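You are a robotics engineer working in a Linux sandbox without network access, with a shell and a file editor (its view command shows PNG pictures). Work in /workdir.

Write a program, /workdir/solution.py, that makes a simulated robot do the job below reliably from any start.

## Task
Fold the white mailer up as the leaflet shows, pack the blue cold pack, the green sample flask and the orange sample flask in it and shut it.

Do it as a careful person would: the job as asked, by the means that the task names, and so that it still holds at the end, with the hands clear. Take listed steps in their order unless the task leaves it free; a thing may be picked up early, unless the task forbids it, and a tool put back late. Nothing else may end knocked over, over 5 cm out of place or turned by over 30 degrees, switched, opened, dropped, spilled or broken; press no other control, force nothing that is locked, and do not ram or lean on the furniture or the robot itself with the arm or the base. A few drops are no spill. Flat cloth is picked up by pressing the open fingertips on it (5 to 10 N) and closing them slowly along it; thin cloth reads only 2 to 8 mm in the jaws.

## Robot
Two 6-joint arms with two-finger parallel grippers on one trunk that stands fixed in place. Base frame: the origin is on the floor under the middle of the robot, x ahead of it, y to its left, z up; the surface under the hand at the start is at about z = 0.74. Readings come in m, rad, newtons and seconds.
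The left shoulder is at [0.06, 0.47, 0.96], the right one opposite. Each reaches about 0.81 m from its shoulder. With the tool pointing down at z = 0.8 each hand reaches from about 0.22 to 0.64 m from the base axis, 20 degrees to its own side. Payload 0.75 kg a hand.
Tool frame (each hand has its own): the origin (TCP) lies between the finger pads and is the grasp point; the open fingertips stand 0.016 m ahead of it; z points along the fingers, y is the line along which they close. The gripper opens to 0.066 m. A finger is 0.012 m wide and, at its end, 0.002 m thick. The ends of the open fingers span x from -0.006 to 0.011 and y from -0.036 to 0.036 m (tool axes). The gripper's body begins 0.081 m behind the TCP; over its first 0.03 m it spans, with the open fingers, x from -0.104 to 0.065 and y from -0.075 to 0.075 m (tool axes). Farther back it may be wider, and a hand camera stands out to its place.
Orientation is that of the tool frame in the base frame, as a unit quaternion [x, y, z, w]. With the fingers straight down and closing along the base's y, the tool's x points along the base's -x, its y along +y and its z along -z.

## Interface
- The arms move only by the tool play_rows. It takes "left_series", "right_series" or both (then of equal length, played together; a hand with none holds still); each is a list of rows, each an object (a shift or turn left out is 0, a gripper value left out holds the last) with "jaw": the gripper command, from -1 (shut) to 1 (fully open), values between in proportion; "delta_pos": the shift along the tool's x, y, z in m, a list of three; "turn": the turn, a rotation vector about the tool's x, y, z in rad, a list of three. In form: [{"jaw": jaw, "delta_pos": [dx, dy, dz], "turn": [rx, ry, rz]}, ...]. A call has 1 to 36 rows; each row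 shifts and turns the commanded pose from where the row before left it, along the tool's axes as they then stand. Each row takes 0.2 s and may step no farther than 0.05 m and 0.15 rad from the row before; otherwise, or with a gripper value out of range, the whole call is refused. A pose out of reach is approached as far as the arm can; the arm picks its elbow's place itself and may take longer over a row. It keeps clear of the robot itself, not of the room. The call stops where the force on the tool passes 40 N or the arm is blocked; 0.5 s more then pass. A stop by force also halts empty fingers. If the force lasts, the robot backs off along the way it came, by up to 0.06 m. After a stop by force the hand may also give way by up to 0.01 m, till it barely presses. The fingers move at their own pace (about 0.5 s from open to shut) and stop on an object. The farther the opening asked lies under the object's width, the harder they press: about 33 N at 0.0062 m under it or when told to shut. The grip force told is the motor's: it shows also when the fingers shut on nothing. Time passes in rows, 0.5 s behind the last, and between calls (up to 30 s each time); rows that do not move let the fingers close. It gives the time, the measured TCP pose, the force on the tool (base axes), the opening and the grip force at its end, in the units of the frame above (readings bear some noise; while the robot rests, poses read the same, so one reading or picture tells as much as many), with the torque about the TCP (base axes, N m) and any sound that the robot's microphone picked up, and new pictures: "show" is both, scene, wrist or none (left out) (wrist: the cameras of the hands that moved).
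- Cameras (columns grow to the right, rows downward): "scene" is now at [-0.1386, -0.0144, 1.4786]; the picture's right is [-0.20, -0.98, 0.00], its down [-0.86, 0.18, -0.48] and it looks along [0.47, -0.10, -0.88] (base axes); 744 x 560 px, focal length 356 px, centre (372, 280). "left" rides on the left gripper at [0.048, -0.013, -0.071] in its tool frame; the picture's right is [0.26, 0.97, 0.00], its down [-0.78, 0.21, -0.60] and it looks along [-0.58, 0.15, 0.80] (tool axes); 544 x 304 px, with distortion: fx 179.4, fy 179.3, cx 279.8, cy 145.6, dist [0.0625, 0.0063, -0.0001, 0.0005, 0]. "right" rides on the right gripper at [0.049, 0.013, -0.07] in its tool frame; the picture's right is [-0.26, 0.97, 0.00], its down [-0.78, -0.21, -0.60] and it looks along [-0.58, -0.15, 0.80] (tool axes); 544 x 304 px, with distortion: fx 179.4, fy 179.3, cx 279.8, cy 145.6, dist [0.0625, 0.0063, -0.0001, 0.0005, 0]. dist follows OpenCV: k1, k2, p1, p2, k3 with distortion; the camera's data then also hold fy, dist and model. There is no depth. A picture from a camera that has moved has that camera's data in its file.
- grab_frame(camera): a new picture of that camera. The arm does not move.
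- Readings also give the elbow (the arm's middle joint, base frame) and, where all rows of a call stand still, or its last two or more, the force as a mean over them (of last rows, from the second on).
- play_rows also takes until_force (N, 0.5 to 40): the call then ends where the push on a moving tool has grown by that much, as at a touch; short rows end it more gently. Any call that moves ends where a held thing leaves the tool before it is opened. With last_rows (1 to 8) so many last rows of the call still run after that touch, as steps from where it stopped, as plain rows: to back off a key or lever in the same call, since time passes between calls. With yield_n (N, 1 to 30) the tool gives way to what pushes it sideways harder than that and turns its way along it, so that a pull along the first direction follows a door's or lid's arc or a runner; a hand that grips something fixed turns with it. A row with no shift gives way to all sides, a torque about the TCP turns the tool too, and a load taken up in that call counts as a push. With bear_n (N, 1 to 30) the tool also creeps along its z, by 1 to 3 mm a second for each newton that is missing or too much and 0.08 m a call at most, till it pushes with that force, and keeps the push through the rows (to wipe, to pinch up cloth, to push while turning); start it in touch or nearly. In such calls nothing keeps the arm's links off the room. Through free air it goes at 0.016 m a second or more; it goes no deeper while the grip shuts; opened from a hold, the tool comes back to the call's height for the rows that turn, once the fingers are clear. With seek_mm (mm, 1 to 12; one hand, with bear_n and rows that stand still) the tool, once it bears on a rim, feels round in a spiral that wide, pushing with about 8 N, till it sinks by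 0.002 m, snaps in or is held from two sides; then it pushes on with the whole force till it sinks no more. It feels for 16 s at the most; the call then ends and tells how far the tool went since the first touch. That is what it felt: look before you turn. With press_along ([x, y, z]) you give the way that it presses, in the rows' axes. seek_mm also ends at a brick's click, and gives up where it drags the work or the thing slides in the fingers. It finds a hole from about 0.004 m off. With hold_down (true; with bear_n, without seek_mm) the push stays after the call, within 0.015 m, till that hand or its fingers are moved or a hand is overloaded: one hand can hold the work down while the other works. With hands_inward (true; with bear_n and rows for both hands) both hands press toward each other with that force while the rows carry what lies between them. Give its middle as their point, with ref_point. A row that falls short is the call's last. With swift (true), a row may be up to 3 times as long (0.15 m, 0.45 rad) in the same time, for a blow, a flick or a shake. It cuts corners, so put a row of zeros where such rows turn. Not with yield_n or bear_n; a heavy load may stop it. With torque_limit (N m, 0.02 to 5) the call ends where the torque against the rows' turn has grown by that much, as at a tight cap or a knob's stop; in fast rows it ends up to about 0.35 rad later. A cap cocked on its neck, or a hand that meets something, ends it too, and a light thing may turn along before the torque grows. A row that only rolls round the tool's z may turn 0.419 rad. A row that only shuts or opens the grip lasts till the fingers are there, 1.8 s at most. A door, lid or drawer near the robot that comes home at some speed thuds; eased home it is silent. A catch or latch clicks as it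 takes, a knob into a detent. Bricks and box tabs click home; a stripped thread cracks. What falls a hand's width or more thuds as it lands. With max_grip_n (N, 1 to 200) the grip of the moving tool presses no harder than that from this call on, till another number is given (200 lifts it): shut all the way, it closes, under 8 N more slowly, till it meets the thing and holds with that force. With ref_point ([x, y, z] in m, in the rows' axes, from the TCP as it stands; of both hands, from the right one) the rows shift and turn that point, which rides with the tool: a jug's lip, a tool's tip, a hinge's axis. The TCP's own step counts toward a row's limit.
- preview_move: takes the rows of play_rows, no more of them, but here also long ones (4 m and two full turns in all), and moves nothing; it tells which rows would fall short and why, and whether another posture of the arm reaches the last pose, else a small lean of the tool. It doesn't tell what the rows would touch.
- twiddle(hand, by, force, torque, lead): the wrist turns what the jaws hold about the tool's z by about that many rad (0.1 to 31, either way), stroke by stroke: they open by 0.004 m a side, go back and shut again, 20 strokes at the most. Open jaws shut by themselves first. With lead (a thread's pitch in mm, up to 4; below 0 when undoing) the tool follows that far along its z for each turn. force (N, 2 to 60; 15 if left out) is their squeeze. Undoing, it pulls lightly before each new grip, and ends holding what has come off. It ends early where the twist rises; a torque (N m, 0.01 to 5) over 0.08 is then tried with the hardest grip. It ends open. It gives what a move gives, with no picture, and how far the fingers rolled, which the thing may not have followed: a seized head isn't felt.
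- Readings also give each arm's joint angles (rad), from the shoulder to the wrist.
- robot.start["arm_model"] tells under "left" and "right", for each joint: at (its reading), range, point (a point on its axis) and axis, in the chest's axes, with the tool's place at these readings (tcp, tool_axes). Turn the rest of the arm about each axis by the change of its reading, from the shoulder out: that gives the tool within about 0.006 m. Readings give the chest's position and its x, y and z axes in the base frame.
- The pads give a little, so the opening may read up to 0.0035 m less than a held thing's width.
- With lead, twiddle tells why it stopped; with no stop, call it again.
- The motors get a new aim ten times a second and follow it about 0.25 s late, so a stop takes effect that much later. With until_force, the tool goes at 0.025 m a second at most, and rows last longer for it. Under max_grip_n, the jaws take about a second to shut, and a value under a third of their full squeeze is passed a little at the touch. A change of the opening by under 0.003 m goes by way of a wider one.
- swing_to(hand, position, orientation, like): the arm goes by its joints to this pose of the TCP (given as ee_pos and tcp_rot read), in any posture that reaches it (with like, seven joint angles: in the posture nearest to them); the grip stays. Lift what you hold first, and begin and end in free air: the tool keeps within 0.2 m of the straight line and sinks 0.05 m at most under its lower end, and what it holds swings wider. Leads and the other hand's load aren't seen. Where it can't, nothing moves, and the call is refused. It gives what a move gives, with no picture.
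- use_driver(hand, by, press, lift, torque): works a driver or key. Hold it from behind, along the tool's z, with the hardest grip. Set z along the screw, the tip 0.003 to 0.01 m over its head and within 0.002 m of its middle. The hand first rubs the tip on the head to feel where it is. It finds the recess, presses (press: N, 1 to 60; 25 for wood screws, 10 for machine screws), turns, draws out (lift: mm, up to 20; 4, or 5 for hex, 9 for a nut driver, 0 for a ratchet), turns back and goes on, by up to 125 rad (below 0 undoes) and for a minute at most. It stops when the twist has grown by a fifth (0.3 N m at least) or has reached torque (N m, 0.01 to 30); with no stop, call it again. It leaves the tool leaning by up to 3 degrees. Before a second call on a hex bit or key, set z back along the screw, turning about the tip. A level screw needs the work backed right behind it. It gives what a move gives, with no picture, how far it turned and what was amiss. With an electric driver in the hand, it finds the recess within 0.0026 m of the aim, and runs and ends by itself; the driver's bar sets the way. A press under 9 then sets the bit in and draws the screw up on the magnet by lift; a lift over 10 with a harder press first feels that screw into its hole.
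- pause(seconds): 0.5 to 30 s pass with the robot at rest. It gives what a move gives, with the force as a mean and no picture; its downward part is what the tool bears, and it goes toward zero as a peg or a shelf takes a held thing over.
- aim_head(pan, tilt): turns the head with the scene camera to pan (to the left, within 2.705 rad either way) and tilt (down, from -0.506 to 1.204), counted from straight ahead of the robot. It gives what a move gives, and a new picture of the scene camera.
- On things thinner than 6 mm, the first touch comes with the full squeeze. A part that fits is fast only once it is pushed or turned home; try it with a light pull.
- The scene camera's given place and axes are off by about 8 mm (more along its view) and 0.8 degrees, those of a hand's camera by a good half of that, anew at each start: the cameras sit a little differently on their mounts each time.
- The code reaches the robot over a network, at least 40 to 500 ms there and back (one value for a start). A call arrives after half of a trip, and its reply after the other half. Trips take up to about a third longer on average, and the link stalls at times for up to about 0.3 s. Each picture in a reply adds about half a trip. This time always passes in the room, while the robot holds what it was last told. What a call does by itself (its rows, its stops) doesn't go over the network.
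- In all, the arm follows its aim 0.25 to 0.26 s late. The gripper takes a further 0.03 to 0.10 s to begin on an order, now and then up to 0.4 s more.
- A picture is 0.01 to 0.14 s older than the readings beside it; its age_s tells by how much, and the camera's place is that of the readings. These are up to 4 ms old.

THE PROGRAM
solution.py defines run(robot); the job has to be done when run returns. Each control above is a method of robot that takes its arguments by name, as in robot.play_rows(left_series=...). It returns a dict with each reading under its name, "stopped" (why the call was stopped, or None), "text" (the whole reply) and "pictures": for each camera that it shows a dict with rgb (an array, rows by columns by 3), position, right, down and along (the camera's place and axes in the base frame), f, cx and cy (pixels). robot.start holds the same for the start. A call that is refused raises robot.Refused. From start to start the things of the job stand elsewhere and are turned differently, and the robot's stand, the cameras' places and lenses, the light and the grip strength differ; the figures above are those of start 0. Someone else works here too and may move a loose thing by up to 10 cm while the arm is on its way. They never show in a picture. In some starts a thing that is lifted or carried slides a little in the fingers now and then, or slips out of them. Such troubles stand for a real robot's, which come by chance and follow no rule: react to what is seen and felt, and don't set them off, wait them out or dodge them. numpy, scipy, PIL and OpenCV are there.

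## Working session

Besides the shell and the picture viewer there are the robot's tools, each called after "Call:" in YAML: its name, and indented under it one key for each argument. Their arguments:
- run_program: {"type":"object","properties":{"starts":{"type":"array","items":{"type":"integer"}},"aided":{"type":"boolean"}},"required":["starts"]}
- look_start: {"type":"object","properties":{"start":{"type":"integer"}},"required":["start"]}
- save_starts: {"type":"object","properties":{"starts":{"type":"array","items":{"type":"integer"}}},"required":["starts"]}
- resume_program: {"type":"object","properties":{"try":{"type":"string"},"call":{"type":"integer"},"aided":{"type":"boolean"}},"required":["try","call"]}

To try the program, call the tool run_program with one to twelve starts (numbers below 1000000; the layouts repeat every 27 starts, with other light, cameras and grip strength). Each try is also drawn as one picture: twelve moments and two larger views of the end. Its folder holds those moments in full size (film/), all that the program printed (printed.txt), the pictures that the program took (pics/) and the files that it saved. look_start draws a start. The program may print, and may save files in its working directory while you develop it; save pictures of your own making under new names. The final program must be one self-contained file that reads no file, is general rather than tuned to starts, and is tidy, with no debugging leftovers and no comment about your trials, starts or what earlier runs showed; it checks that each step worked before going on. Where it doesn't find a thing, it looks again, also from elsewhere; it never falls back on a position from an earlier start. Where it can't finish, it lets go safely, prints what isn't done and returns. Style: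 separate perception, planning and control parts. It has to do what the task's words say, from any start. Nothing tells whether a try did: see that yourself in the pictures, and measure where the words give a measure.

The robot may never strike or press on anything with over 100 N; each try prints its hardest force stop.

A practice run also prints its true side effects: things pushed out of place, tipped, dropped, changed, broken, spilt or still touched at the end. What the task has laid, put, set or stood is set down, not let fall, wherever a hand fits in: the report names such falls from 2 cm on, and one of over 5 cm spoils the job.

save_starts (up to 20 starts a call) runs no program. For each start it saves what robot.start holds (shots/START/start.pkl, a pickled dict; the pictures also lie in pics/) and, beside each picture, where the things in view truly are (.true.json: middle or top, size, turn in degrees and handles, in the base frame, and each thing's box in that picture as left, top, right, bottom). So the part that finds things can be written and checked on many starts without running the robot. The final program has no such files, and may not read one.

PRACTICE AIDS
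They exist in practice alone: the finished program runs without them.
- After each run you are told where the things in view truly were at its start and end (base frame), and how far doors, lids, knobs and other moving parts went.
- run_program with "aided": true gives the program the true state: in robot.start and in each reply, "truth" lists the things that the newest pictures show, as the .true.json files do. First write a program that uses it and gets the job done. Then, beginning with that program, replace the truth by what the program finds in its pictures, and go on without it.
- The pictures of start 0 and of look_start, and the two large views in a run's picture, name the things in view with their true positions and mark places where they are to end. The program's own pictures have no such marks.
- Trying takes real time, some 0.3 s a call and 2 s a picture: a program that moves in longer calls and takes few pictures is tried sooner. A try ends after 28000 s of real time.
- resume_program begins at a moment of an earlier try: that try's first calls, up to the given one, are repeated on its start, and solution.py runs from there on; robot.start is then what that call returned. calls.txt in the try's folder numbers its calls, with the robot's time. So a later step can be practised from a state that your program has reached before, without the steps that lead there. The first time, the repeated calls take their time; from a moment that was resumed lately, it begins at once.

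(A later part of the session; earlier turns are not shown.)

```bash
cd /workdir; cat dev/harness.py; cat dev/steps.py
```

```text
# ------------------------------------------------------------------ dev harness
import sys, os, pickle, time
np.set_printoptions(precision=1, suppress=True, linewidth=220)
SHORT={'front wall':'F','back wall':'B','left front ear':'LFe','right front ear':'RFe','left back ear':'LBe','right back ear':'RBe','left outer wall':'Lo','left wall top':'Lt','left inner wall':'Li','right outer wall':'Ro','right wall top':'Rt','right inner wall':'Ri','lid':'lid','left lid wing':'Lw','right lid wing':'Rw','tuck flap':'flap'}
def tstr(r):
    T={t['name']:t for t in r.get('truth',[])}; s=''
    if 'white mailer' in T: m=T['white mailer']; s=f"base {m['centre']} yaw {wrap(m['yaw']+90):.0f} tilt {m['tilt']} |"
    for k,v in SHORT.items():
        t=T.get('white mailer '+k)
        if t and abs(t['now'])>=0.5: s+=f" {v}={t['now']:.0f}"
    return s
PIV={'left outer wall':(0,93),'right outer wall':(0,-93),'back wall':(59,0),'front wall':(-59,0)}
def tplace(r):
    T={t['name']:t for t in r.get('truth',[])}; m=T['white mailer']; A=[(0,0)]; B=[m['centre'][:2]]
    for k,v in PIV.items():
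        if 'white mailer '+k in T: A.append(v); B.append(T['white mailer '+k]['pivot'][:2])
    A=np.array(A)*MM; B=np.array(B); a=A-A.mean(0); b=B-B.mean(0)
    yaw=np.degrees(np.arctan2((a[:,0]*b[:,1]-a[:,1]*b[:,0]).sum(),(a*b).sum())) if len(A)>2 else wrap(m['yaw']+90)
    return np.r_[B.mean(0)-turn(Z,yaw)[:2,:2]@A.mean(0),yaw]
class Proxy:
    def __init__(s,robot,n=0): s._r=robot; s.start=robot.start; s.Refused=robot.Refused; s.n=n; s.job=None; s.last=robot.start; s.shots=[]; s.quiet=False
    def __getattr__(s,name):
        f=getattr(s._r,name)
        def call(**k):
            r=f(**k); s.n+=1; s.last=r
            if name=='preview_move': return r
            o=f"#{s.n} t{r.get('time_s',0):.0f} {name[:4]}"
            if s.job and name=='play_rows':
                for h,a in s.job.rig.arms.items():
                    if h+'_series' in k:
                        a.take(r); e=gap(a.goal,a.pose)
                        o+=f" {h[0].upper()}{len(k[h+'_series'])} tip {(a.tip-[0,0,TABLE])*1e3} err {(a.tip-carry(a.goal,TIP))*1e3} {np.degrees(np.linalg.norm(e[3:])):.1f}d F {a.force.round()} w {a.width*1e3:.1f}"+(f" je {((a.q-a.goal_q)*1e3).round().astype(int)} lag {((a.aim_q-a.q)*1e3).round().astype(int)}" if getattr(s,'jv',0) else '')
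            if r.get('pictures'):
                o+=' '+','.join(r['pictures'])+' '+tstr(r)
                if s.job:
                    for a in s.job.rig.arms.values():
                        if 'time_s' in r: a.take(r)
                    rig=s.job.rig
                    for c,p in r['pictures'].items():
                        rec=dict(n=s.n,cam=c,pic=p,pose=rig.scene_pose if c=='scene' else rig.arms[c].pose@rig.mounts[c],truth=r.get('truth'),arms={h:(a.pose,a.width,a.q) for h,a in rig.arms.items()},gauge=getattr(s.job,'gauge',None))
                        pickle.dump(rec,open(f'shot{s.n:03d}_{c}.pkl','wb'))
            if not s.quiet: print(o,r.get('stopped') or '',*[l for l in r['text'].split('\n') if any(w in l for w in ('sound','short','click','heard','thud'))],flush=True)
            return r
        return call
def begin(robot,ck=None):
    sys.stdout=open('log.txt','w')
    px=Proxy(robot)
    if ck is None: job=Job(px)
    else:
        d=pickle.load(open(ck,'rb')); px.n=d['n']; job=Job.__new__(Job); job.__dict__.update(d['job'])
        rig=job.rig=Rig.__new__(Rig); rig.__dict__.update(d['rig']); rig.robot=px; rig.arms={}
        for h in HANDS:
            a=rig.arms[h]=Arm.__new__(Arm); a.__dict__.update(d['arms'][h]); a.chain=Chain.__new__(Chain); a.chain.__dict__.update(d['chains'][h])
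        for a in rig.arms.values():
            if not hasattr(a,'pushing_point'): a.pushing_point=TIP
            if not hasattr(a,'torque'): a.torque=O
            if not hasattr(a,'lead'): a.lead=np.zeros(6); a.push=np.zeros(3); a.loaded_q=a.goal_q
        job.left,job.right=rig.arms['left'],rig.arms['right']; 'time_s' in robot.start and rig.take(robot.start)
    px.job=job; return job
def checkpoint(job,tag=''):
    rig=job.rig; n=rig.robot.n; plain=lambda o,*no:{k:v for k,v in o.__dict__.items() if k not in no}
    pickle.dump(dict(n=n,job=plain(job,'rig','left','right'),rig=plain(rig,'robot','arms','reply'),arms={h:plain(a,'chain') for h,a in rig.arms.items()},chains={h:plain(a.chain) for h,a in rig.arms.items()}),open(f'ck{n}.pkl','wb'))
    print('== checkpoint',n,tag,flush=True)
def peek(job,cam='scene'):
    """picture + truth; sets job.place from the truth"""
    v=job.rig.view(cam); r=job.rig.robot.last
    if any(t['name']=='white mailer' for t in r.get('truth',[])):
        if getattr(job,'gauge',None) is None: job.gauge=on_table(job.place)@inverse(on_table(tplace(r)))
        T=job.gauge@on_table(tplace(r)); job.place=np.r_[T[:2,3],np.degrees(np.arctan2(T[1,0],T[0,0]))]
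    return v
def B(job,u,v,w=0): return carry(on_table(job.place),np.array([u,v,w])*MM)
def HP(job,u,v,w,heading=0,lean=0,toward=0,point=TIP): return hand_pose(B(job,u,v,w),heading+job.place[2],lean,toward+job.place[2],point)
O=np.zeros(3)
def truetip(job,a):
    v=peek(job,a.hand); P,k,n=sight_on_blank(v,job.place,(10,6,4,3,3)); T=P@inverse(job.rig.mounts[a.hand])
    print('   seen tips',carry(inverse(on_table(job.place))@T,[TIP+Y*a.width/2,TIP-Y*a.width/2]).ravel()*1e3,'model',carry(inverse(on_table(job.place))@a.pose,[TIP+Y*a.width/2,TIP-Y*a.width/2]).ravel()*1e3,n)
def pol(t,r,h=59,s=1,off=0):
    """(u,w) of a point r from a hinge at u=s*h, folded by t, off mm outside the card's middle"""
    c,n=np.cos(np.radians(t)),np.sin(np.radians(t)); return s*(h+r*c+off*n),1.5+r*n-off*c
def ang(job):
    T={t['name']:t for t in job.rig.robot.last.get('truth',[])}
    return {v:T['white mailer '+k]['now'] for k,v in SHORT.items() if 'white mailer '+k in T}
def sync(job):
    r=job.rig.robot.last
    if any(t['name']=='white mailer' for t in r.get('truth',[])):
        T=job.gauge@on_table(tplace(r)); job.place=np.r_[T[:2,3],np.degrees(np.arctan2(T[1,0],T[0,0]))]
def inb(job,p): return carry(inverse(on_table(job.place)),p)*1e3
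def chain(h,ls,angs):
    a=np.radians(np.cumsum(angs)); return np.array([h+np.dot(ls,np.cos(a)),1.5+np.dot(ls,np.sin(a))])
def pad(arm,side): return TIP+side*Y*arm.width/2
def reporter(job,arm,keys,other=None):
    rig=job.rig; rig.robot.quiet=True
    def rep(tag='',pt=TIP,cam='scene',play=True,a=arm,keys=keys,**opt):
        s=any(x.rows for x in rig.arms.values()) and rig.play(**opt); F=a.force; t=rig.reply.get('text',''); peek(job,cam); A=ang(job)
        print(f'#{rig.robot.n}',tag,s or '','pl',job.place*[1e3,1e3,1],'tip',inb(job,carry(a.pose,pt)),'goal',inb(job,carry(a.goal,pt)),' '.join(f'{k}={A.get(k)}' for k in keys),'F',F.round(),f'w{a.width*1e3:.0f}',*[l for l in t.split('\n') if any(w in l for w in ('sound','short','click','heard','thud'))],flush=True)
        assert not s
    return rep
def rolled(job,u,v,w,heading,lu,lv,point=TIP):
    """fingers lean by lu toward -u, then by lv toward +v"""
    Rm=turn(Z,job.place[2])@turn(X,lv)@turn(Y,lu)@turn(Z,heading)@DOWN
    return frame(B(job,u,v,w)-Rm@point,Rm)

def hold(job,arm,u,v,heading,lean,toward,P=15):
    arm.swing(HP(job,u,v,60,heading,lean,toward),jaw=1).line(HP(job,u,v,15,heading,lean,toward)).line(HP(job,u,v,3,heading,lean,toward),.05).shift(O,push=-P*Z,rows=2)
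def unhold(arm,h=.08): arm.shift(O,push=O).shift(h*Z)
def press(job,arm,P,tol=3,n=4):
    for _ in range(n):
        if abs(arm.force[2]-P)<tol and not arm.rows: break
        if not arm.rows: arm.shift(O,push=arm.push-Z*np.clip(.85*(P-arm.force[2]),-12,12))
        assert not job.rig.play()
def tips(job,arm,tag=''):
    y=Y*max(arm.width,0)/2
    print(' ',tag,'tips',inb(job,carry(arm.pose,TIP+y)),inb(job,carry(arm.pose,TIP-y)),'goal w',inb(job,carry(arm.goal,[TIP+y,TIP-y]))[:,2],'F',arm.force.round(),'T',(np.array(job.rig.reply[arm.hand+'_wrist_torque'])*100).round(),'push',arm.push.round(),f'w{arm.width*1e3:.1f}',flush=True)
def pry(job,arm,key,u,v,inward,width,heading,P,C,angles,look=True):
    rig=job.rig; d=turn(Z,inward)@X; side=np.sign((turn(Z,heading)@Y)@d); far=TIP-side*Y*.033; near=TIP+side*Y*.033
    at=lambda s,w,lean: HP(job,u+s*d[0],v+s*d[1],w,heading,lean,inward,far)
    arm.swing(at(-5,40,5),jaw=1).line(at(-5,6,5)); rig.move(within=.002)
    arm.pushing_point=far
    arm.line(at(-5,0,5),.04); press(job,arm,8,3); floor=carry(arm.pose,far)[2]
    arm.line(at(4,0,5),.04); rig.play()
    lag=(carry(arm.pose,far)-carry(arm.goal,far))*[1,1,0]
    D=turn(Z,job.place[2])@d; axis=np.cross(Z,D)
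    arm.line(about(carry(arm.goal,far)+lag,axis,2.4)@shifted(arm.goal,lag*.7+(floor-TABLE+.0005)*Z)); arm.pushing_point=near*.8+far*.2; arm.shift(O,push=-P*Z*.8,rows=2)
    for _ in range(4):
        press(job,arm,P,4); hf=carry(arm.pose,far)[2]-floor; hn=carry(arm.pose,near)[2]-floor
        if hf<.0002 and hn<.0028: break
        arm.line(about(carry(arm.goal,TIP),axis,np.degrees((max(hn-.0024,0)-max(hf,0))/.066))@arm.goal)
    arm.wait(2,jaw=-1); rig.play(max_grip_n=C); tips(job,arm,f'closed, floor {(floor-TABLE)*1e3:.1f}'); arm.pushing_point=near
    base=arm.goal; hinge=carry(base,far)+D*width*MM+1*MM*Z; t0=0; t=0
    for t in angles if arm.width>.05 else ():
        more=arm.push-Z*np.clip(.8*(P-arm.force[2]),-10,10)
        for tt in np.linspace(t0,t,int(abs(t-t0)/6)+2)[1:]: arm.line(about(hinge,axis,tt)@base,push=more)
        s=rig.play(); t0=t; look and peek(job,arm.hand if look=='hand' else 'scene'); a=ang(job).get(key,np.nan); r=np.radians(a)
        h=(carry(arm.pose,TIP-side*Y*arm.width/2)[2]-floor)*1e3
        print(f'    t={t} {key}={a} slip {(h-(width*np.sin(r)+1.5-1.5*np.cos(r)))/np.cos(r):.2f} w {arm.width*1e3:.1f} F {arm.force.round()} hand {np.degrees(np.arcsin((arm.pose[:3,1]*-side)[2])):.1f} near {inb(job,carry(arm.pose,TIP+side*Y*arm.width/2))} pl {job.place*[1e3,1e3,1]} push {arm.push[2]:.0f} g {rig.reply[arm.hand+"_gripper_force"]}',s or '',flush=True)
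        if arm.width<.05 or s: break
    ok=arm.width>.05
    arm.wait(1,jaw=1).shift(-.006*(turn(axis,t)@D)).shift(O,push=O).shift(.03*Z); arm.pushing_point=TIP
    arm.line(shifted(about(hinge,axis,min(t,20))@base,.08*Z)); rig.play(max_grip_n=200); peek(job); print(f'#{rig.robot.n} pried',job.place*[1e3,1e3,1],tstr(rig.robot.last),flush=True)
    return ok

LONG={'F':'front','B':'back','LFe':'left front ear','RFe':'right front ear','LBe':'left back ear','RBe':'right back ear','Lo':'left outer','Lt':'left top','Li':'left inner','Ro':'right outer','Rt':'right top','Ri':'right inner','lid':'lid','Lw':'left wing','Rw':'right wing','flap':'flap'}
def M(job,**f):
    """mailer model from the last truth"""
    job.folds={**getattr(job,'folds',{}),**ang(job)}
    return Mailer(job.place,{LONG[k]:v for k,v in {**job.folds,**f}.items()})
def _box(x,y,d,st=6):
    g=[np.linspace(a,b,int((b-a)/st)+2) for a,b in (x,y,d)]; P=np.stack(np.meshgrid(*g,indexing='ij'),-1).reshape(-1,3)
    P=P[((P==P.min(0))|(P==P.max(0))).any(1)]; return np.c_[P[:,:2],17-P[:,2]]*MM
def _finger():
    P=[]
    for d in np.arange(0,90,3.):
        h=min(5+22*d/67,27); c=4*max(0,1-d/67); t=min(2.4+25.6*d/62,28)
        P.append(_box((c-h,c+h),(0,t),(d,d+.01),4))
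    return np.vstack(P)
_F=_finger(); _BODY={'rail':_box((-23,23),(-75,75),(89,117)),'cube':_box((40,63),(-25,25),(87,107)),'mount':_box((-120,-23),(-25,25),(107,152)),'wrist':_box((-32,32),(-32,32),(117,240),8)}
def cloud(pose,width):
    f=_F+Y*max(width,0)/2
    return {k:carry(pose,p) for k,p in {'f+':f,'f-':f*[1,-1,1],**_BODY}.items()}
def clear(m,pose,width,lim=6,tag=None):
    out=[]
    for part,p in cloud(pose,width).items():
        h=(p[:,2].min()-TABLE)*1e3
        if h<(lim if part[0]=='f' else 25): out.append(f'{part}/table {h:.0f}')
        pl=np.maximum(p[:,0]-.167,p[:,2]-.83).min()*1e3
        if pl<15: out.append(f'{part}/PLATE {pl:.0f}')
        if p[:,1].min()<-.57: out.append(f'{part}/WALL {p[:,1].min():.3f}')
        for name in PANELS:
            d=m.distance(name,p).min()*1e3
            if d<lim: out.append(f'{part}/{name} {d:.0f}')
    if tag is not None: print('   clear',tag,'; '.join(out))
    return out
def on_panel(m,panel,u,v,w,z,y,point=TIP):
    """tool pose with its point at (u,v,w) of a panel, tool z and y given in the panel's flat axes"""
    z=unit(z); y=unit(np.array(y)-z*np.dot(y,z)); Rm=np.stack([np.cross(y,z),y,z],1)
    return m.pose(panel)@frame(np.array([u,v,w])*MM-Rm@point,Rm)

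def SD(s): return 'left' if s>0 else 'right'
def bent(job,s,t,o=0): return Mailer(job.place,{SD(s)+' top':t/2,SD(s)+' inner':t/2,SD(s)+' outer':o})
def scoop(job,a,s,rep,P=8,t=42,r=48):
    out=TIP+s*Y*.033; pl=job.place.copy(); T=on_table(pl); V=T[:3,1]*s; rig=job.rig
    at=lambda v,w,lean: hand_pose(carry(T,np.array([0,s*v,w])*MM),pl[2],lean,pl[2]-s*90,out)
    g=hand_pose(Mailer(pl,{SD(s)+' top':t/2,SD(s)+' inner':t/2}).point(0,s*(175+r),1.5,SD(s)+' inner'),pl[2],90-t,pl[2]-s*90)
    a.line(at(257,6,28)); rig.move(within=.003); a.pushing_point=out
    a.line(at(257,0,28),.04).shift(O,push=-4*Z); press(job,a,P,2.5); floor=(carry(a.pose,out)[2]-TABLE)*1e3
    a.line(at(246,floor,28),.04,push=a.push-V*3); rep('at edge',out)
    a.line(at(243,12,36),.04,push=-V*2); rep('up',out)
    a.line(g,.04,push=-V*1); rep('in',out); a.pushing_point=TIP
    a.wait(1,jaw=0).wait(1,jaw=-1).shift(O,push=O); rep('shut',max_grip_n=200)
    return g
def pinch(job,a,m,panel,u,v,z,y,depth=45,width=.04,swing=True):
    g=on_panel(m,panel,u,v,1.5,z,y); pre=shifted(g,-depth*MM*g[:3,2])
    (a.swing if swing else a.line)(pre,jaw=jaw_for(width)); a.line(g,.1); job.rig.move(within=.004); a.wait(2,jaw=-1); assert not job.rig.play(max_grip_n=200)
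    return g
def stickB(job,t,back=0,rr=None):
    a=np.radians(np.interp(t,(20,60,90,120,150),(-10,10,30,50,70))); r=np.interp(t,(60,120),(225,160)); v=np.interp(t,(60,120),(-50,-30))
    m=Mailer(job.place,{'back':t}); z=np.array([0,np.cos(a),np.sin(a)]); P=m.pose('back')
    return on_panel(m,'back',59+r,v-back,-8,z,P[:3,:3].T@-(on_table(job.place)[:3,0]))

def edge_h(job,s):
    A=ang(job); k=SD(s)[0].upper(); m=Mailer(job.place,{SD(s)+' outer':A.get(k+'o',0),SD(s)+' top':A.get(k+'t',0),SD(s)+' inner':A.get(k+'i',0)})
    return (m.point(0,s*248.5,0,SD(s)+' inner')[2]-TABLE)*1e3
def flick(job,a,s,C,angles,rep,lean=10,P=9,deg=4,u=0,first=True):
    rig=job.rig; out=TIP+s*Y*.033; D=-s*on_table(job.place)[:3,1]; place=job.place.copy()
    def at(t,r=155.5,w=0):
        p=Mailer(place,{SD(s)+' outer':t}).point(u,s*(93+r),w,SD(s)+' outer')
        return hand_pose(p,place[2],lean,place[2]-s*90,out)
    if first: a.swing(at(0,162,40),jaw=1)
    a.line(at(0,162,6)); rig.move(within=.003); a.pushing_point=out
    a.line(at(0,162,0),.04).shift(O,push=-4*Z); press(job,a,P,2.5); floor=carry(a.pose,out)[2]-TABLE
    a.line(at(0,155.5,floor*1e3),.04,push=a.push+D*(C+2)); rep('at edge',out); t0=0
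    for t in angles:
        for tt in np.linspace(t0,t,int(abs(t-t0)/deg)+2)[1:]:
            a.line(at(tt,155.5,floor*1e3),push=turn(np.cross(D,Z),-tt)@D*C)
        t0=t; rep(t,out); print('      depth',edge_h(job,s)-(carry(a.pose,out)[2]-TABLE-floor)*1e3)
    a.line(at(t,158,floor*1e3),push=O,rows=3).line(at(t,166,floor*1e3),.05); rep('off',out); print('      gap',edge_h(job,s))
def cs(d): return np.cos(np.radians(d)),np.sin(np.radians(d))
def tipped(place,deg): return about(carry(on_table(place),[.059,0,0]),on_table(place)[:3,1],deg)
def truthp(job,name): return [t['centre'] for t in job.rig.robot.last.get('truth',[]) if name in t['name']]
def noseup(S,p,lift=0): return on_table(S)@frame([-.05*p/45,0,lift])@about(np.array([.3165,0,0]),Y,p)
def gF(S,f,p,v=-35,a=0,r=42):
    c,n=cs(a); return noseup(S,p)@inverse(on_table(S))@on_panel(Mailer(S,{'front':f}),'front',-59-r,v,1.5,(c,n,0),-Z)
def handle(S,t,s=1,r=48,u=0): return hand_pose(Mailer(S,{SD(s)+' top':t/2,SD(s)+' inner':t/2}).point(u,s*(175+r),1.5,SD(s)+' inner'),S[2],90-t,S[2]-s*90)
def nosedown(S,deg): return about(carry(on_table(S),[-.134,0,0]),on_table(S)[:3,1],-deg)
def gF(S,f,p,v=-40,a=0,r=42,y=Z):
    c,n=cs(a); return tipped(S,p)@on_panel(Mailer(S,{'front':f}),'front',-59-r,v,1.5,(c,n,0),y)
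def st(job): print('     ',tstr(job.rig.robot.last),flush=True)
def ear_pose(job,s,wall,t,r=42,w=22,lean=45,bear=15,base=None,heading=None):
    """shut fingertips pushing an ear's outer face; wall=+1 back, -1 front"""
    pl=job.place if base is None else base; c,n=cs(t); off=5
    u=wall*(59-r*n+off*c); v=s*(90+r*c+off*n); toward=-s*(90+wall*bear)
    hd=toward if heading is None else heading
    return hand_pose(carry(on_table(pl),np.array([u,v,w])*MM),pl[2]+hd,lean,pl[2]+toward)
EAR={1:((-30,20,60,100,140),(46,42,32,30,32),(0,0,0,-15,-40)),-1:((-30,20,60,100,140),(32,32,30,28,30),(8,8,0,-10,-25))}
def ear2(job,s,wall,t,base=None,r=43,w=22):
    ts,ls,bs=EAR[wall]; return ear_pose(job,s,wall,t,r,np.interp(t,(40,100),(w-4,w+8)),np.interp(t,ts,ls),np.interp(t,ts,bs),base)
EAR={1:((-30,20,60,100,140),(42,40,34,32,32),(0,0,-5,-20,-35)),-1:((-30,20,60,100,140),(30,30,30,30,30),(0,0,0,0,-10))}
EW={1:.044,-1:.0}
def ear2(job,s,wall,t,base=None,r=43,w=22):
    ts,ls,bs=EAR[wall]; p=ear_pose(job,s,wall,t,r,np.interp(t,(40,100),(w-4,w+8)),np.interp(t,ts,ls),np.interp(t,ts,bs),base)
    return p@frame(-Y*EW[wall]/2*wall*s)
EAR={1:((-30,20,60,100,140),(50,50,48,46,44),(5,0,-12,-20,-28)),-1:((-30,20,60,100,140),(32,32,32,35,38),(0,0,0,0,-5))}
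def ear2(job,s,wall,t,base=None,r=43,w=27):
    ts,ls,bs=EAR[wall]; return ear_pose(job,s,wall,t,r,w,np.interp(t,ts,ls),np.interp(t,ts,bs),base)
def do_ear(job,a,s,wall,dwell=5,top=143):
    key=SD(s)[0].upper()+'FB'[wall>0]+'e'; rep=reporter(job,a,(key,'F','B','lid')); pl=job.place.copy(); f=lambda t,**k: ear2(job,s,wall,t,pl,**k)
    t0=-40; out=on_table(pl)[:3,1]*s
    a.line(shifted(f(t0),.04*Z+.06*out),jaw=-1).line(f(t0)); rep('start')
    for t in (20,60,100,125,top):
        for tt in np.linspace(t0,t,4)[1:]: a.line(f(tt),.08)
        t0=t; rep(t); clear(M(job),a.pose,0,3,tag=t)
    job.rig.robot.pause(seconds=dwell)
    a.line(f(110)).line(f(70,r=50)).shift(.05*Z+.06*out); rep('rest'); st(job)
def roll_pose(S,s,v,w,lean,width,u=0):
    return hand_pose(carry(on_table(S),np.array([u,s*v,w])*MM),S[2]+180,lean,S[2]-s*90,TIP+s*Y*width*MM/2)
def arc(deg,r,c=(93,1.5)): return c[0]+r*np.cos(np.radians(deg)),c[1]+r*np.sin(np.radians(deg))
def roll_pose(S,s,v,w,lean,width,hd=180,u=0):
    return hand_pose(carry(on_table(S),np.array([u,s*v,w])*MM),S[2]-s*hd,lean,S[2]-s*90,TIP+s*Y*width*MM/2)
def stickB(job,t,back=0,S=None):
    S=job.place if S is None else S
    a=np.radians(np.interp(t,(20,60,85,105,125),(-10,10,35,55,70))); r=np.interp(t,(60,85,105,125),(225,190,130,60)); v=np.interp(t,(60,120),(-50,-20))
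    m=Mailer(S,{'back':t}); z=np.array([-np.interp(t,(105,150),(0,.35)),np.cos(a),np.sin(a)])*[-1,1,1]*[-1,1,1]; P=m.pose('back')
    return on_panel(m,'back',59+r,v-back,-6,z,P[:3,:3].T@-(on_table(S)[:3,0]))

S1=np.array([.305,-.215,0]); S2=np.array([.345,-.18,0]); HT=50
def wB(job,R):
    p=inb(job,R.tip); return 180-np.degrees(np.arctan2(p[2]-1.5,59-p[0]))+np.degrees(5/np.hypot(p[2],59-p[0]))
def do_back(job):
    rig=job.rig; L,R=job.left,job.right; DRY='DRY' in globals()
    rep=reporter(job,L,('Lo','Lt','Li','B','lid'))
    L.line(handle(job.place,HT)).line(shifted(handle(S1,HT),.004*Z)); rep('moved')
    L.line(nosedown(S1,16)@handle(S1,HT),.08); rep('presented'); st(job)
    R.swing(shifted(stickB(job,15,70,S1),.03*Z),jaw=-1).line(stickB(job,15,60,S1)).line(stickB(job,15,0,S1)); rig.move()
    L.line(handle(S1,HT),.08,push=-5*Z); rep('laid'); st(job)
    rep=reporter(job,R,('Li','B','lid','LBe','RBe')); t0=15
    pl=lambda: S1 if DRY else job.place
    for t in (45,70,100):
        for tt in np.linspace(t0,t,7)[1:]: R.line(stickB(job,tt,0,pl()))
        t0=t; rep(t); clear(M(job),R.pose,0,3,tag=t)
    for t in (115,128,142): R.line(pressB(pl(),t))
    rep('down'); clear(M(job),R.pose,0,3,tag=t); d=R.goal[:3,2]
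    for i in range(1 if DRY else 10):
        R.shift(O,push=R.push+d*np.clip(.85*(25-R.force[2]),-12,16),rows=2).wait(2); rep(f'press {R.push[2]:.0f}'); print('     est',wB(job,R))
        if wB(job,R)>160: break
    R.shift(O,push=O,rows=2)
    for t in (128,110,90,75): R.line(pressB(pl(),t))
    rep('rest'); st(job)
def pressB(S,t): return hand_pose(Mailer(S,{'back':t}).point(59+66,-15,-2,'back'),S[2]+90,np.interp(t,(110,142),(45,17)),S[2]+180)
def even(*arms):
    n=max(len(a.rows) for a in arms)
    for a in arms: a.wait(n-len(a.rows))
def do_front(job,a=0):
    rig=job.rig; L,R=job.left,job.right; rep=reporter(job,R,('Li','F','B','lid')); S=S2
    R.shift(.03*X+.03*Z).line(HP(job,120,-230,150,60)); rig.move(); job.place=S
    R.line(HP(job,40,-230,200,60)).swing(HP(job,-80,-170,200,90,20,0),jaw=1)
    L.line(handle(S,HT),push=O,speed=.08).line(tipped(S,25)@handle(S,HT),.08)
    g=gF(S,30,25,-58,a,y=-Z); low=TIP+Y*.033; p=inb(job,carry(g,low))
    at=lambda u,w: shifted(g,B(job,u,p[1],w)-carry(g,low))
    R.line(at(-135,130)); rep('nose up'); st(job); job.place=S
    R.line(at(-125,68)).line(at(-100,62)).line(g); rep('in'); clear(M(job),R.pose,.066,3,tag='in')
    R.wait(1,jaw=0).wait(1,jaw=-1); rep('shut')
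    f0,p0=30,25
    for f,p in ((45,18),(65,10),(92,0)):
        for k in (.25,.5,.75,1):
            pp=p0+k*(p-p0); R.line(gF(S,f0+k*(f-f0),pp,-58,a,y=-Z)); L.line(tipped(S,pp)@handle(S,HT)); even(L,R)
        f0,p0=f,p; rep(f)
    L.shift(O,push=-4*Z); rig.play(); R.wait(1,jaw=-1).line(gF(S,92,0,-58,20,y=-Z),rows=6); rep('lean',max_grip_n=4); st(job)
    R.wait(2,jaw=-1); rep('hard',max_grip_n=200)
    L.shift(O,push=O).wait(1,jaw=jaw_for(.03)).shift(-.045*L.goal[:3,2]); rig.play(); press(job,R,12); rep('let go'); st(job)
def do_ear(job,a,s,wall,top=143,t0=-45):
    key=SD(s)[0].upper()+'FB'[wall>0]+'e'; rep=reporter(job,a,(key,'F','B','lid')); pl=job.place.copy(); f=lambda t,**k: ear2(job,s,wall,t,pl,**k)
    out=on_table(pl)[:3,1]*s
    a.line(shifted(f(t0),.04*Z+.06*out),jaw=-1).line(f(t0)); rep('start')
    for t in (20,100,top):
        for tt in np.linspace(t0,t,7)[1:]: a.line(f(tt),.08)
        t0=t; rep(t); clear(M(job),a.pose,0,3,tag=t)
    a.line(f(110)).line(f(70,r=50)).shift(.05*Z+.06*out); rep('rest'); st(job)
def ear2(job,s,wall,t,base=None,r=43,w=27):
    pl=job.place if base is None else base; c,n=cs(t); p=carry(on_table(pl),np.array([wall*(59-r*n+5*c),s*(90+r*c+5*n),w])*MM)
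    lean=50 if wall>0 else np.interp(t,(60,140),(32,38))
    return hand_pose(p,pl[2]-s*(95 if wall>0 else 90),lean,pl[2]-s*(np.interp(t,(0,50),(96,90)) if wall>0 else 90))
def nudge(job,a,s):
    rep=reporter(job,a,('F','B','lid',SD(s)[0].upper()+'w')); at=lambda u,v,w: HP(job,u,s*v,w,-s*95,45,-s*95)
    a.line(at(40,185,110)).line(at(95,185,130)).line(at(95,125,135)).line(at(35,125,135),.08); rep('nudge')
    a.line(at(45,185,130)); rep('nudged'); st(job)
S3=np.array([.305,-.115,0])
def do_roll(job,a,s,b,slide=None):
    k=SD(s)[0].upper(); rep=reporter(job,a,(k+'o',k+'t',k+'i',k+'Fe',k+'Be','F','B')); DRY='DRY' in globals()
    def go(*pts,speed=.08,tag=None):
        for v,w,lean,width,hd in pts: a.line(roll_pose(job.place,s,v,w,lean,width,hd),speed,jaw=jaw_for(width*MM))
        rep(tag or (round(v),round(w))); clear(M(job),a.pose,a.width,1,tag='')
    go((275,70,45,0,90),(262,12,48,0,90),speed=.15)
    go((232,14,48,0,90),(222,26,46,0,90))
    go((200,42,42,0,90))
    go((*arc(30,100),42,0,105))
    go((*arc(50,100),38,0,130))
    go((*arc(70,100),32,0,155))
    if slide is not None:
        T=on_table(slide)@inverse(on_table(job.place)); b.shift(O,push=O); a.wait(1); a.line(T@a.goal,.06); b.line(T@b.goal,.06); even(a,b); b.shift(O,push=-8*Z)
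        if DRY: job.place=slide
        rep('slid'); st(job)
    checkpoint(job)
    go((*arc(88,102),26,20,175)); go((*arc(102,104),20,45,180))
    for p in ((50,100,16,62),(39,84,16,64),(41,62,14,60),(50,45,8,48)): go((*p,180))
def ear_point(s,wall,t,r=43,w=27,off=5):
    c,n=cs(t); return wall*(59-r*n+off*c),s*(90+r*c+off*n),w
def ear_stroke(job,a,s,wall,ts,ori,ws=((0,100),(27,27)),back=()):
    key=SD(s)[0].upper()+'FB'[wall>0]+'e'; rep=reporter(job,a,(key,'F','B','lid')); pl=job.place.copy(); out=on_table(pl)[:3,1]*s
    def f(t,r=43): h,l,to=ori(t); return hand_pose(carry(on_table(pl),np.array(ear_point(s,wall,t,r,np.interp(t,*ws)))*MM),pl[2]+s*h,l,pl[2]+s*to)
    a.line(shifted(f(ts[0]),.04*Z+.06*out),jaw=-1).line(f(ts[0])); rep('start')
    for t0,t in zip(ts,ts[1:]):
        for tt in np.linspace(t0,t,int((t-t0)/14)+2)[1:]: a.line(f(tt),.08)
        rep(t); clear(M(job),a.pose,0,2,tag=t)
    for t in back: a.line(f(t,48))
    a.shift(.04*Z+.06*out); rep('rest'); st(job)
def do_ears(job,a,s):
    ear_stroke(job,a,s,-1,(-35,90,158),lambda t:(-90,np.interp(t,(60,140),(32,38)),-90),back=(120,80))
    ear_stroke(job,a,s,1,(-55,20,98),lambda t:(-95,49,np.interp(t,(0,50),(-96,-90))),back=(60,))
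    ear_stroke(job,a,s,1,(25,100,152),lambda t:(-158,34,-42),((55,100),(42,30)),back=(120,80))
def wall_grip(S,s,o,t,r=45): return hand_pose(Mailer(S,{SD(s)+' outer':o,SD(s)+' top':t*.2,SD(s)+' inner':t*.8}).point(0,s*(175+r),1.5,SD(s)+' inner'),S[2],90-t-o,S[2]-s*90)
def raise_wall(job,a,s):
    k=SD(s)[0].upper(); rep=reporter(job,a,(k+'o',k+'t',k+'i',k+'Fe',k+'Be','F','B')); low=TIP+s*Y*.033; pl=job.place.copy()
    a.line(HP(job,0,s*275,70,0,40,-s*90,low),jaw=1).line(HP(job,0,s*260,12,0,42,-s*90,low)).line(wall_grip(pl,s,0,45),.08); rep('in')
    a.wait(4,jaw=-1); rep('shut',max_grip_n=10); o0,t0=0,45
    for o,t in ((20,40),(40,30),(60,15),(85,-5)):
        for x in (.25,.5,.75,1): a.line(wall_grip(pl,s,o0+x*(o-o0),t0+x*(t-t0)),.08)
        o0,t0=o,t; rep(o); clear(M(job),a.pose,a.width,2,tag='')
    a.wait(1,jaw=jaw_for(.03)).shift(-.045*a.goal[:3,2]); rep('off',max_grip_n=200); st(job)
def do_roll(job,a,s,b,slide=None):
    k=SD(s)[0].upper(); rep=reporter(job,a,(k+'o',k+'t',k+'i',k+'Fe',k+'Be','F','B')); DRY='DRY' in globals()
    def go(*pts,speed=.08,tag=None):
        for v,w,lean,width,hd in pts: a.line(roll_pose(job.place,s,v,w,lean,width,hd),speed,jaw=jaw_for(width*MM))
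        rep(tag or (round(v),round(w))); clear(M(job),a.pose,a.width,1,tag='')
    go((210,150,35,0,130),(205,95,35,0,140),speed=.15)
    go((*arc(55,104),34,0,150))
    go((*arc(72,102),30,0,165))
    if slide is not None:
        T=on_table(slide)@inverse(on_table(job.place)); F=b.push; b.shift(O,push=F*.4); a.wait(1); a.line(T@a.goal,.06); b.line(T@b.goal,.06); even(a,b); b.shift(O,push=F)
        if DRY: job.place=slide
        rep('slid'); st(job)
    checkpoint(job)
    go((*arc(88,102),26,20,175)); go((*arc(102,104),20,45,180))
    for p in ((50,100,16,62),(39,84,16,64),(41,62,14,60),(50,45,8,48)): go((*p,180))
def nudge(job,a,s):
    rep=reporter(job,a,('F','B','lid',SD(s)[0].upper()+'w')); at=lambda u,v,w: HP(job,u,s*v,w,-s*95,45,-s*95)
    a.line(at(40,185,170),jaw=-1).line(at(95,185,160)).line(at(95,125,140)).line(at(35,125,140),.08); rep('nudge')
    a.line(at(50,175,165)); rep('nudged'); st(job)
def do_roll(job,a,s,b,slide=None):
    k=SD(s)[0].upper(); rep=reporter(job,a,(k+'o',k+'t',k+'i',k+'Fe',k+'Be','F','B')); DRY='DRY' in globals()
    def go(*pts,speed=.08,tag=None):
        for v,w,lean,width,hd in pts: a.line(roll_pose(job.place,s,v,w,lean,width,hd),speed,jaw=jaw_for(width*MM))
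        rep(tag or (round(v),round(w))); clear(M(job),a.pose,a.width,1,tag='')
    lean=lambda d: b.line(about(B(job,-59,0,1.5),on_table(job.place)[:3,1],d)@b.goal,rows=3)
    if slide is not None: lean(-6)
    go((275,130,42,0,95),(262,35,45,0,90),speed=.15)
    go((215,30,45,0,90),(198,40,44,0,95))
    go((*arc(30,100),42,0,105))
    go((*arc(50,100),38,0,130))
    go((*arc(70,100),32,0,155))
    if slide is not None:
        lean(6); rig=job.rig; rig.play(); peek(job)
        T=on_table(slide)@inverse(on_table(job.place)); F=b.push; b.shift(O,push=F*.4); a.wait(1); a.line(T@a.goal,.06); b.line(T@b.goal,.06); even(a,b); b.shift(O,push=F)
        if DRY: job.place=slide
        rep('slid'); st(job)
    checkpoint(job)
    go((*arc(88,102),26,20,175)); go((*arc(102,104),20,45,180))
    for p in ((50,100,16,62),(39,84,16,64),(41,62,14,60),(50,45,8,48)): go((*p,180))
```

```bash
cd /workdir; cat src/0_head.py src/1_model.py src/4_ctrl.py src/5_plan.py src/6_job.py
```

```text
"""Fold the white mailer, pack the cold pack and both flasks into it, and shut it.

Parts: geometry, the mailer's model, perception, kinematics, control, planning, and the job.
Lengths are metres and angles of creases and turns are degrees. Poses are 4 x 4 matrices.
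The mailer's own frame lies on the table under the middle of its floor: u points to the
lid, v to the left and w up.
"""
import cv2
import numpy as np
from scipy import ndimage, optimize
from scipy.spatial.transform import Rotation

TABLE = 0.74
HANDS = ("left", "right")
MM = 0.001


class Trouble(Exception):
    """A step of the job that could not be done."""


# ----------------------------------------------------------------------------------------
# Geometry
# ----------------------------------------------------------------------------------------

X, Y, Z = np.eye(3)


def unit(v):
    v = np.asarray(v, float)
    return v / np.linalg.norm(v, axis=-1, keepdims=True)


def from_rotvec(v):
    return cv2.Rodrigues(np.asarray(v, float))[0]


def to_rotvec(matrix):
    return Rotation.from_matrix(matrix).as_rotvec()


def turn(axis, degrees):
    return from_rotvec(np.asarray(axis, float) * np.radians(degrees))


def frame(position=(0, 0, 0), rotation=np.eye(3)):
    pose = np.eye(4)
    pose[:3, :3], pose[:3, 3] = rotation, position
    return pose


def inverse(pose):
    return frame(-pose[:3, :3].T @ pose[:3, 3], pose[:3, :3].T)


def carry(pose, points):
    return np.asarray(points, float) @ pose[:3, :3].T + pose[:3, 3]


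def shifted(pose, by):
    return frame(pose[:3, 3] + by, pose[:3, :3])


def nudged(pose, step):
    """The pose shifted by step[:3] and turned about its own origin by step[3:]."""
    return frame(pose[:3, 3] + step[:3], from_rotvec(step[3:]) @ pose[:3, :3])


def about(point, axis, degrees):
    """The motion that turns about an axis through a point."""
    rotation = turn(axis, degrees)
    return frame(point - rotation @ point, rotation)


def gap(start, end):
    """The step that nudges start to end."""
    return np.r_[end[:3, 3] - start[:3, 3], to_rotvec(end[:3, :3] @ start[:3, :3].T)]


def on_table(place):
    """The pose of a place (x, y, yaw) on the table."""
    return frame([place[0], place[1], TABLE], turn(Z, place[2]))


def wrap(degrees, period=360):
    return (degrees + period / 2) % period - period / 2


# ----------------------------------------------------------------------------------------
# The mailer's model
# ----------------------------------------------------------------------------------------

CARD = 3 * MM

# The left half of the flat blank's outline as (u, v) in mm; None marks a slit between panels.
HALF_OUTLINE = [
    (316.5, 0), (316.5, 58), (314, 68), (308, 74), (299, 76.5), (249, 77.5), (249, 82), (241, 82),
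    (220, 146.5), (185, 146.5), (172, 141), (160, 132), (150, 121), (143, 110), (138, 97), (136, 82), None,
    (131, 90), (131, 121), (117, 144.5), (66, 144.5), None,
    (60, 150), (60, 168), (56.5, 170), (56, 175), (53, 248.5),
    (-53, 248.5), (-56, 175), (-56.5, 170), (-60, 168), (-60, 150), None,
    (-66, 144.5), (-117, 144.5), (-131, 121), (-131, 90), (-134, 90), (-134, 15)]


def flat_polygon():
    half = np.array([corner for corner in HALF_OUTLINE if corner]) * MM
    return np.vstack([half, half[::-1] * [1, -1]])


def flat_edges(spacing=4):
    """Points along the flat blank's upper rim, with the rim's outward normals."""
    points, normals = [], []
    for start, end in zip(HALF_OUTLINE, HALF_OUTLINE[1:]):
        if start is None or end is None or np.hypot(*np.subtract(end, start)) < 6:
            continue
        along = np.subtract(end, start)
        count = int(max(1, np.hypot(*along) // spacing))
        for share in (np.arange(count) + 0.5) / count:
            u, v = start + share * along
            for side in (1, -1):
                points.append([u * MM, side * v * MM, CARD - 0.2 * MM])
                normals.append(unit([along[1], -side * along[0], 0]))
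    return np.array(points), np.array(normals)


def mirrored(corners):
    return corners + [(u, -v) for u, v in corners[::-1]]


def lay_out_panels():
    """Each panel's parent, its outline in the flat blank, and the way it extends from its crease.

    An outline begins and ends on the panel's crease. Parents come before their children.
    """
    panels = {"floor": (None, mirrored([(-59, 93), (59, 93)]), None),
              "front": ("floor", mirrored([(-59, 90), (-134, 90)]), -X),
              "back": ("floor", mirrored([(59, 90), (134, 90)]), X),
              "lid": ("back", mirrored([(134, 82), (249, 82)]), X),
              "flap": ("lid", mirrored([(249, 77.5), (299, 76.5), (308, 74), (314, 68), (316.5, 58)]), X)}
    ear = [(62, 90), (62, 141), (66, 144.5), (117, 144.5), (131, 121), (131, 90)]
    wing = [(136, 82), (138, 97), (143, 110), (150, 121), (160, 132), (172, 141), (185, 146.5), (220, 146.5), (241, 82)]
    for side, sign in SIDES.items():
        for name, parent, outline in (
                ("front ear", "front", [(-u, v) for u, v in ear]), ("back ear", "back", ear), ("wing", "lid", wing),
                ("outer", "floor", [(-60, 93), (-60, 168), (60, 168), (60, 93)]),
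                ("top", side + " outer", [(-56.5, 168), (-56, 175), (56, 175), (56.5, 168)]),
                ("inner", side + " top", [(-56, 175), (-53, 248.5), (53, 248.5), (56, 175)])):
            panels[f"{side} {name}"] = (parent, [(u, sign * v) for u, v in outline], sign * Y)
    return {name: (parent, np.array(outline) * MM, way) for name, (parent, outline, way) in panels.items()}


SIDES = {"left": 1, "right": -1}
PANELS = lay_out_panels()


class Mailer:
    """The mailer's state: its place (x, y, yaw) on the table and how far each crease is folded."""

    def __init__(self, place, folds=()):
        self.place = np.array(place, float)
        self.folds = {**dict.fromkeys(list(PANELS)[1:], 0.0), **dict(folds)}

    def with_folds(self, folds):
        return Mailer(self.place, {**self.folds, **folds})

    def pose(self, panel="floor"):
        """The pose that carries a panel's points from the flat blank to where they are."""
        parent, outline, way = PANELS[panel]
        if parent is None:
            return on_table(self.place)
        return self.pose(parent) @ about([*outline[0], CARD / 2], np.cross(way, Z), self.folds[panel])

    def point(self, u, v, w=0, panel="floor"):
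        """Where a point of a panel is, given in mm in the flat blank."""
        return carry(self.pose(panel), np.array([u, v, w]) * MM)

    def distance(self, panel, points):
        """About how far points are from a panel; negative inside it."""
        local = carry(inverse(self.pose(panel)), points)
        outline = PANELS[panel][1]
        along = unit(np.roll(outline, -1, 0) - outline)
        normals = along[:, ::-1] * [1, -1]
        normals *= np.sign(((outline - outline.mean(0)) * normals).sum(1))[:, None]
        beside = (local[:, :2] @ normals.T - (outline * normals).sum(1)).max(1)
        above = abs(local[:, 2] - CARD / 2) - CARD / 2
        return np.hypot(np.maximum(beside, 0), np.maximum(above, 0)) + np.minimum(np.maximum(beside, above), 0)


# ----------------------------------------------------------------------------------------
# Control
# ----------------------------------------------------------------------------------------

ROW_TIME = 0.2
ROW_SHIFT, ROW_TURN, ROWS_PER_CALL = 0.042, 0.135, 36
DOWN = np.diag([-1.0, 1.0, -1.0])
TIP = np.array([0.004, 0, 0.017])


def hand_pose(position, heading=0, lean=0, toward=0, point=TIP):
    """The tool's pose with its point at a position.

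    The hand's camera looks along the bearing heading and the jaws close across it; the
    fingers lean from straight down toward the bearing toward.
    """
    rotation = turn(turn(Z, toward) @ -Y, lean) @ turn(Z, heading) @ DOWN
    return frame(position - rotation @ point, rotation)


def jaw_for(width):
    return float(np.clip(2 * width / OPENING - 1, -1, 1))


class Arm:
    """One arm: where it is, where it is meant to go, and the rows queued for it.

    The joints are soft and have friction. So the motors are aimed ahead of the goal: by the
    friction's dead band in the direction of travel, and by the give that yields a wanted push.
    """

    STIFFNESS = np.array([43, 265, 227, 10.4, 37, 10.4])
    DEAD_BAND = np.array([5, 10, 6, 2, 2, 4]) * 1e-3

    def __init__(self, hand, start):
        self.hand, self.chain = hand, Chain(start, hand)
        self.take(start)
        self.rows, self.pushing_point = [], TIP
        self.resync()

    def take(self, reply):
        rotation = Rotation.from_quat(reply[self.hand + "_tcp_rot"]).as_matrix()
        self.read = frame(reply[self.hand + "_ee_pos"], rotation)
        self.q = self.chain.read_joints(self.read, np.array(reply[self.hand + "_joint angles"])[Chain.JOINTS])
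        self.force = np.array(reply[self.hand + "_ft_force"])
        self.width = reply[self.hand + "_grip_width"]

    def resync(self):
        """Take the place where the arm has got to as its goal and as the motors' aim."""
        self.aim_q = self.goal_q = self.q
        self.lead, self.push = np.zeros(6), np.zeros(3)

    @property
    def pose(self):
        return self.chain.true_pose(self.q)

    @property
    def tip(self):
        return carry(self.pose, TIP)

    @property
    def goal(self):
        return self.chain.true_pose(self.goal_q)

    def _step(self, q, jaw=None):
        """Queue one step of the goal; it takes more than one row only where one is too short."""
        self.lead = np.clip(self.lead + 3 * (q - self.goal_q), -self.DEAD_BAND, self.DEAD_BAND)
        self.goal_q = q
        pose, jacobian, _ = self.chain.links(q)
        wrench = np.r_[self.push, np.cross(pose[:3, :3] @ self.pushing_point, self.push)]
        start, end = self.aim_q, q + self.lead + jacobian.T @ wrench / self.STIFFNESS
        step = gap(self.chain.read_pose(start), self.chain.read_pose(end))
        count = int(max(np.linalg.norm(step[:3]) / 0.048, np.linalg.norm(step[3:]) / 0.146)) + 1
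        for share in np.arange(1, count + 1) / count:
            before, self.aim_q = self.aim_q, start + share * (end - start)
            step = inverse(self.chain.read_pose(before)) @ self.chain.read_pose(self.aim_q)
            row = {"delta_pos": step[:3, 3].tolist(), "turn": to_rotvec(step[:3, :3]).tolist()}
            self.rows.append(row if jaw is None else {**row, "jaw": jaw})

    def line(self, pose, speed=0.15, jaw=None, push=None, rows=1):
        """Queue a straight move of the tool, along which its push changes to the given force."""
        start, first_push = self.goal, self.push
        step = gap(start, pose)
        count = int(np.ceil(max(np.linalg.norm(step[:3]) / (speed * ROW_TIME), np.linalg.norm(step[3:]) / ROW_TURN, rows)))
        for share in np.arange(1, count + 1) / count:
            q, miss = self.chain.joints(nudged(start, share * step), self.goal_q)
            if miss > 0.003:
                raise Trouble(f"the {self.hand} hand cannot reach {pose[:3, 3].round(3)}")
            if push is not None:
                self.push = first_push + share * (push - first_push)
            self._step(q, jaw)
        return self

    def shift(self, by, **how):
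        return self.line(shifted(self.goal, by), **how)

    def swing(self, pose, jaw=None):
        """Queue a move by the joints, through free air."""
        end = self.chain.posture(pose)
        if end is None:
            raise Trouble(f"the {self.hand} hand cannot reach {pose[:3, 3].round(3)}")
        path = np.linspace(self.goal_q, end, 25)
        poses = [self.chain.read_pose(q) for q in path]
        steps = np.array([gap(a, b) for a, b in zip(poses, poses[1:])])
        rows = np.maximum(np.linalg.norm(steps[:, :3], axis=1) / ROW_SHIFT, np.linalg.norm(steps[:, 3:], axis=1) / ROW_TURN)
        rows = np.r_[0, np.cumsum(rows + 1e-6)]
        for at in np.linspace(0, rows[-1], int(rows[-1]) + 2)[1:]:
            self._step(np.array([np.interp(at, rows, joint) for joint in path.T]), jaw)
        return self

    def wait(self, rows=1, jaw=None):
        self.rows += [{} if jaw is None else {"jaw": jaw}] * rows
        return self

    def learn(self, share):
        """Put a share of what the last free move fell short by down to the motors' aim."""
        self.aim_q = self.aim_q - share * (self.goal_q - self.q)
        self.lead = np.clip(self.lead + 3 * (self.goal_q - self.q), -self.DEAD_BAND, self.DEAD_BAND)

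    def miss(self):
        return np.linalg.norm(self.tip - carry(self.goal, TIP))


class Rig:
    """Both arms and the cameras."""

    def __init__(self, robot):
        self.robot, self.reply = robot, robot.start
        self.arms = {hand: Arm(hand, robot.start) for hand in HANDS}
        pictures = robot.start["pictures"]
        self.mounts = {hand: find_mount(pictures[hand], inverse(arm.read) @ told_pose(pictures[hand]))
                       for hand, arm in self.arms.items()}
        self.scene_pose = told_pose(pictures["scene"])

    def take(self, reply):
        self.reply = reply
        for arm in self.arms.values():
            arm.take(reply)

    def play(self, **options):
        """Play the queued rows of both arms. Returns why they were stopped, or None."""
        moving = [arm for arm in self.arms.values() if arm.rows]
        count = max(len(arm.rows) for arm in moving)
        series = {arm.hand + "_series": arm.rows + [{}] * (count - len(arm.rows)) for arm in moving}
        for arm in moving:
            arm.rows = []
        for first in range(0, count, ROWS_PER_CALL):
            part = {name: rows[first:first + ROWS_PER_CALL] for name, rows in series.items()}
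            self.take(self.robot.play_rows(**part, **options))
            if self.reply["stopped"]:
                for arm in moving:
                    arm.resync()
                break
        return self.reply["stopped"]

    def move(self, within=None):
        """Play rows that lead through free air; within is how close the fingertips have to come."""
        moving = [arm for arm in self.arms.values() if arm.rows]
        for _ in range(4):
            if self.play():
                raise Trouble(f"a hand was stopped on its way: {self.reply['stopped']}")
            off = [arm for arm in moving if within and arm.miss() > within]
            for arm in moving:
                arm.learn(0.9 if arm in off else 0.3)
            if not off:
                return
            moving = [arm.shift(np.zeros(3)) for arm in off]
        self.play()

    def view(self, camera):
        pose = self.scene_pose if camera == "scene" else self.arms[camera].pose @ self.mounts[camera]
        return View(self.robot.grab_frame(camera=camera)["pictures"][camera], pose)


# ----------------------------------------------------------------------------------------
# Planning
# ----------------------------------------------------------------------------------------

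REST = {"left": hand_pose([0.32, 0.20, 0.96], -30), "right": hand_pose([0.36, -0.45, 0.95], 10)}

# Poses from which the hands' cameras see the flat blank in widely different postures.
SURVEY_POSES = {
    "left": [hand_pose([0.33, -0.13, 0.86], 0, 40, -30), hand_pose([0.33, -0.02, 0.84], -20, 30, -100),
             hand_pose([0.38, 0.00, 0.87], -90), hand_pose([0.41, 0.03, 0.87], 180, 35, -20),
             hand_pose([0.50, -0.04, 0.85], 180, 30, -80)],
    "right": [hand_pose([0.42, -0.28, 0.85], -130, 35, 60), hand_pose([0.41, -0.38, 0.86], 20, 20, 80),
              hand_pose([0.32, -0.12, 0.86], 50, 10, -100), hand_pose([0.40, -0.36, 0.84], 110, 15, -60),
              hand_pose([0.50, -0.20, 0.86], 170, 5, 30)]}


# ----------------------------------------------------------------------------------------
# The job
# ----------------------------------------------------------------------------------------

class Job:
    def __init__(self, robot):
        self.rig = Rig(robot)
        self.left, self.right = (self.rig.arms[hand] for hand in HANDS)
        self.place = None

    def rest(self, *arms):
        for arm in arms:
            arm.swing(REST[arm.hand])
        self.rig.move()

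    def survey(self):
        """Find the flat blank, and true up the arms and the scene camera against it."""
        rig = self.rig
        self.rest(self.left, self.right)
        view = rig.view("scene")
        place, match = spot_blank(view)
        survey = Survey({hand: arm.chain for hand, arm in rig.arms.items()}, rig.mounts, view.pose, place)
        survey.add("scene", None, *sight_on_blank(view, place, (6, 4, 3, 2, 2))[:2])
        for arm in (self.left, self.right):
            for pose in SURVEY_POSES[arm.hand]:
                arm.swing(pose).wait()
                rig.move()
                pose, knowledge, count = sight_on_blank(rig.view(arm.hand), survey.place, (25, 25, 16, 16, 10, 6, 4, 3, 3))
                print(arm.hand, count, gap(arm.pose @ rig.mounts[arm.hand], pose) * [1e3, 1e3, 1e3, 57, 57, 57])
                if count > 70:
                    survey.add(arm.hand, arm.q, pose, knowledge)
            self.rest(arm)
        self.place, rig.scene_pose = survey.place, survey.scene_pose
        print(survey.place*[1e3,1e3,1], survey.misses(survey.state)[39:].reshape(-1,6), [a.chain.error*1e3 for a in rig.arms.values()])
```

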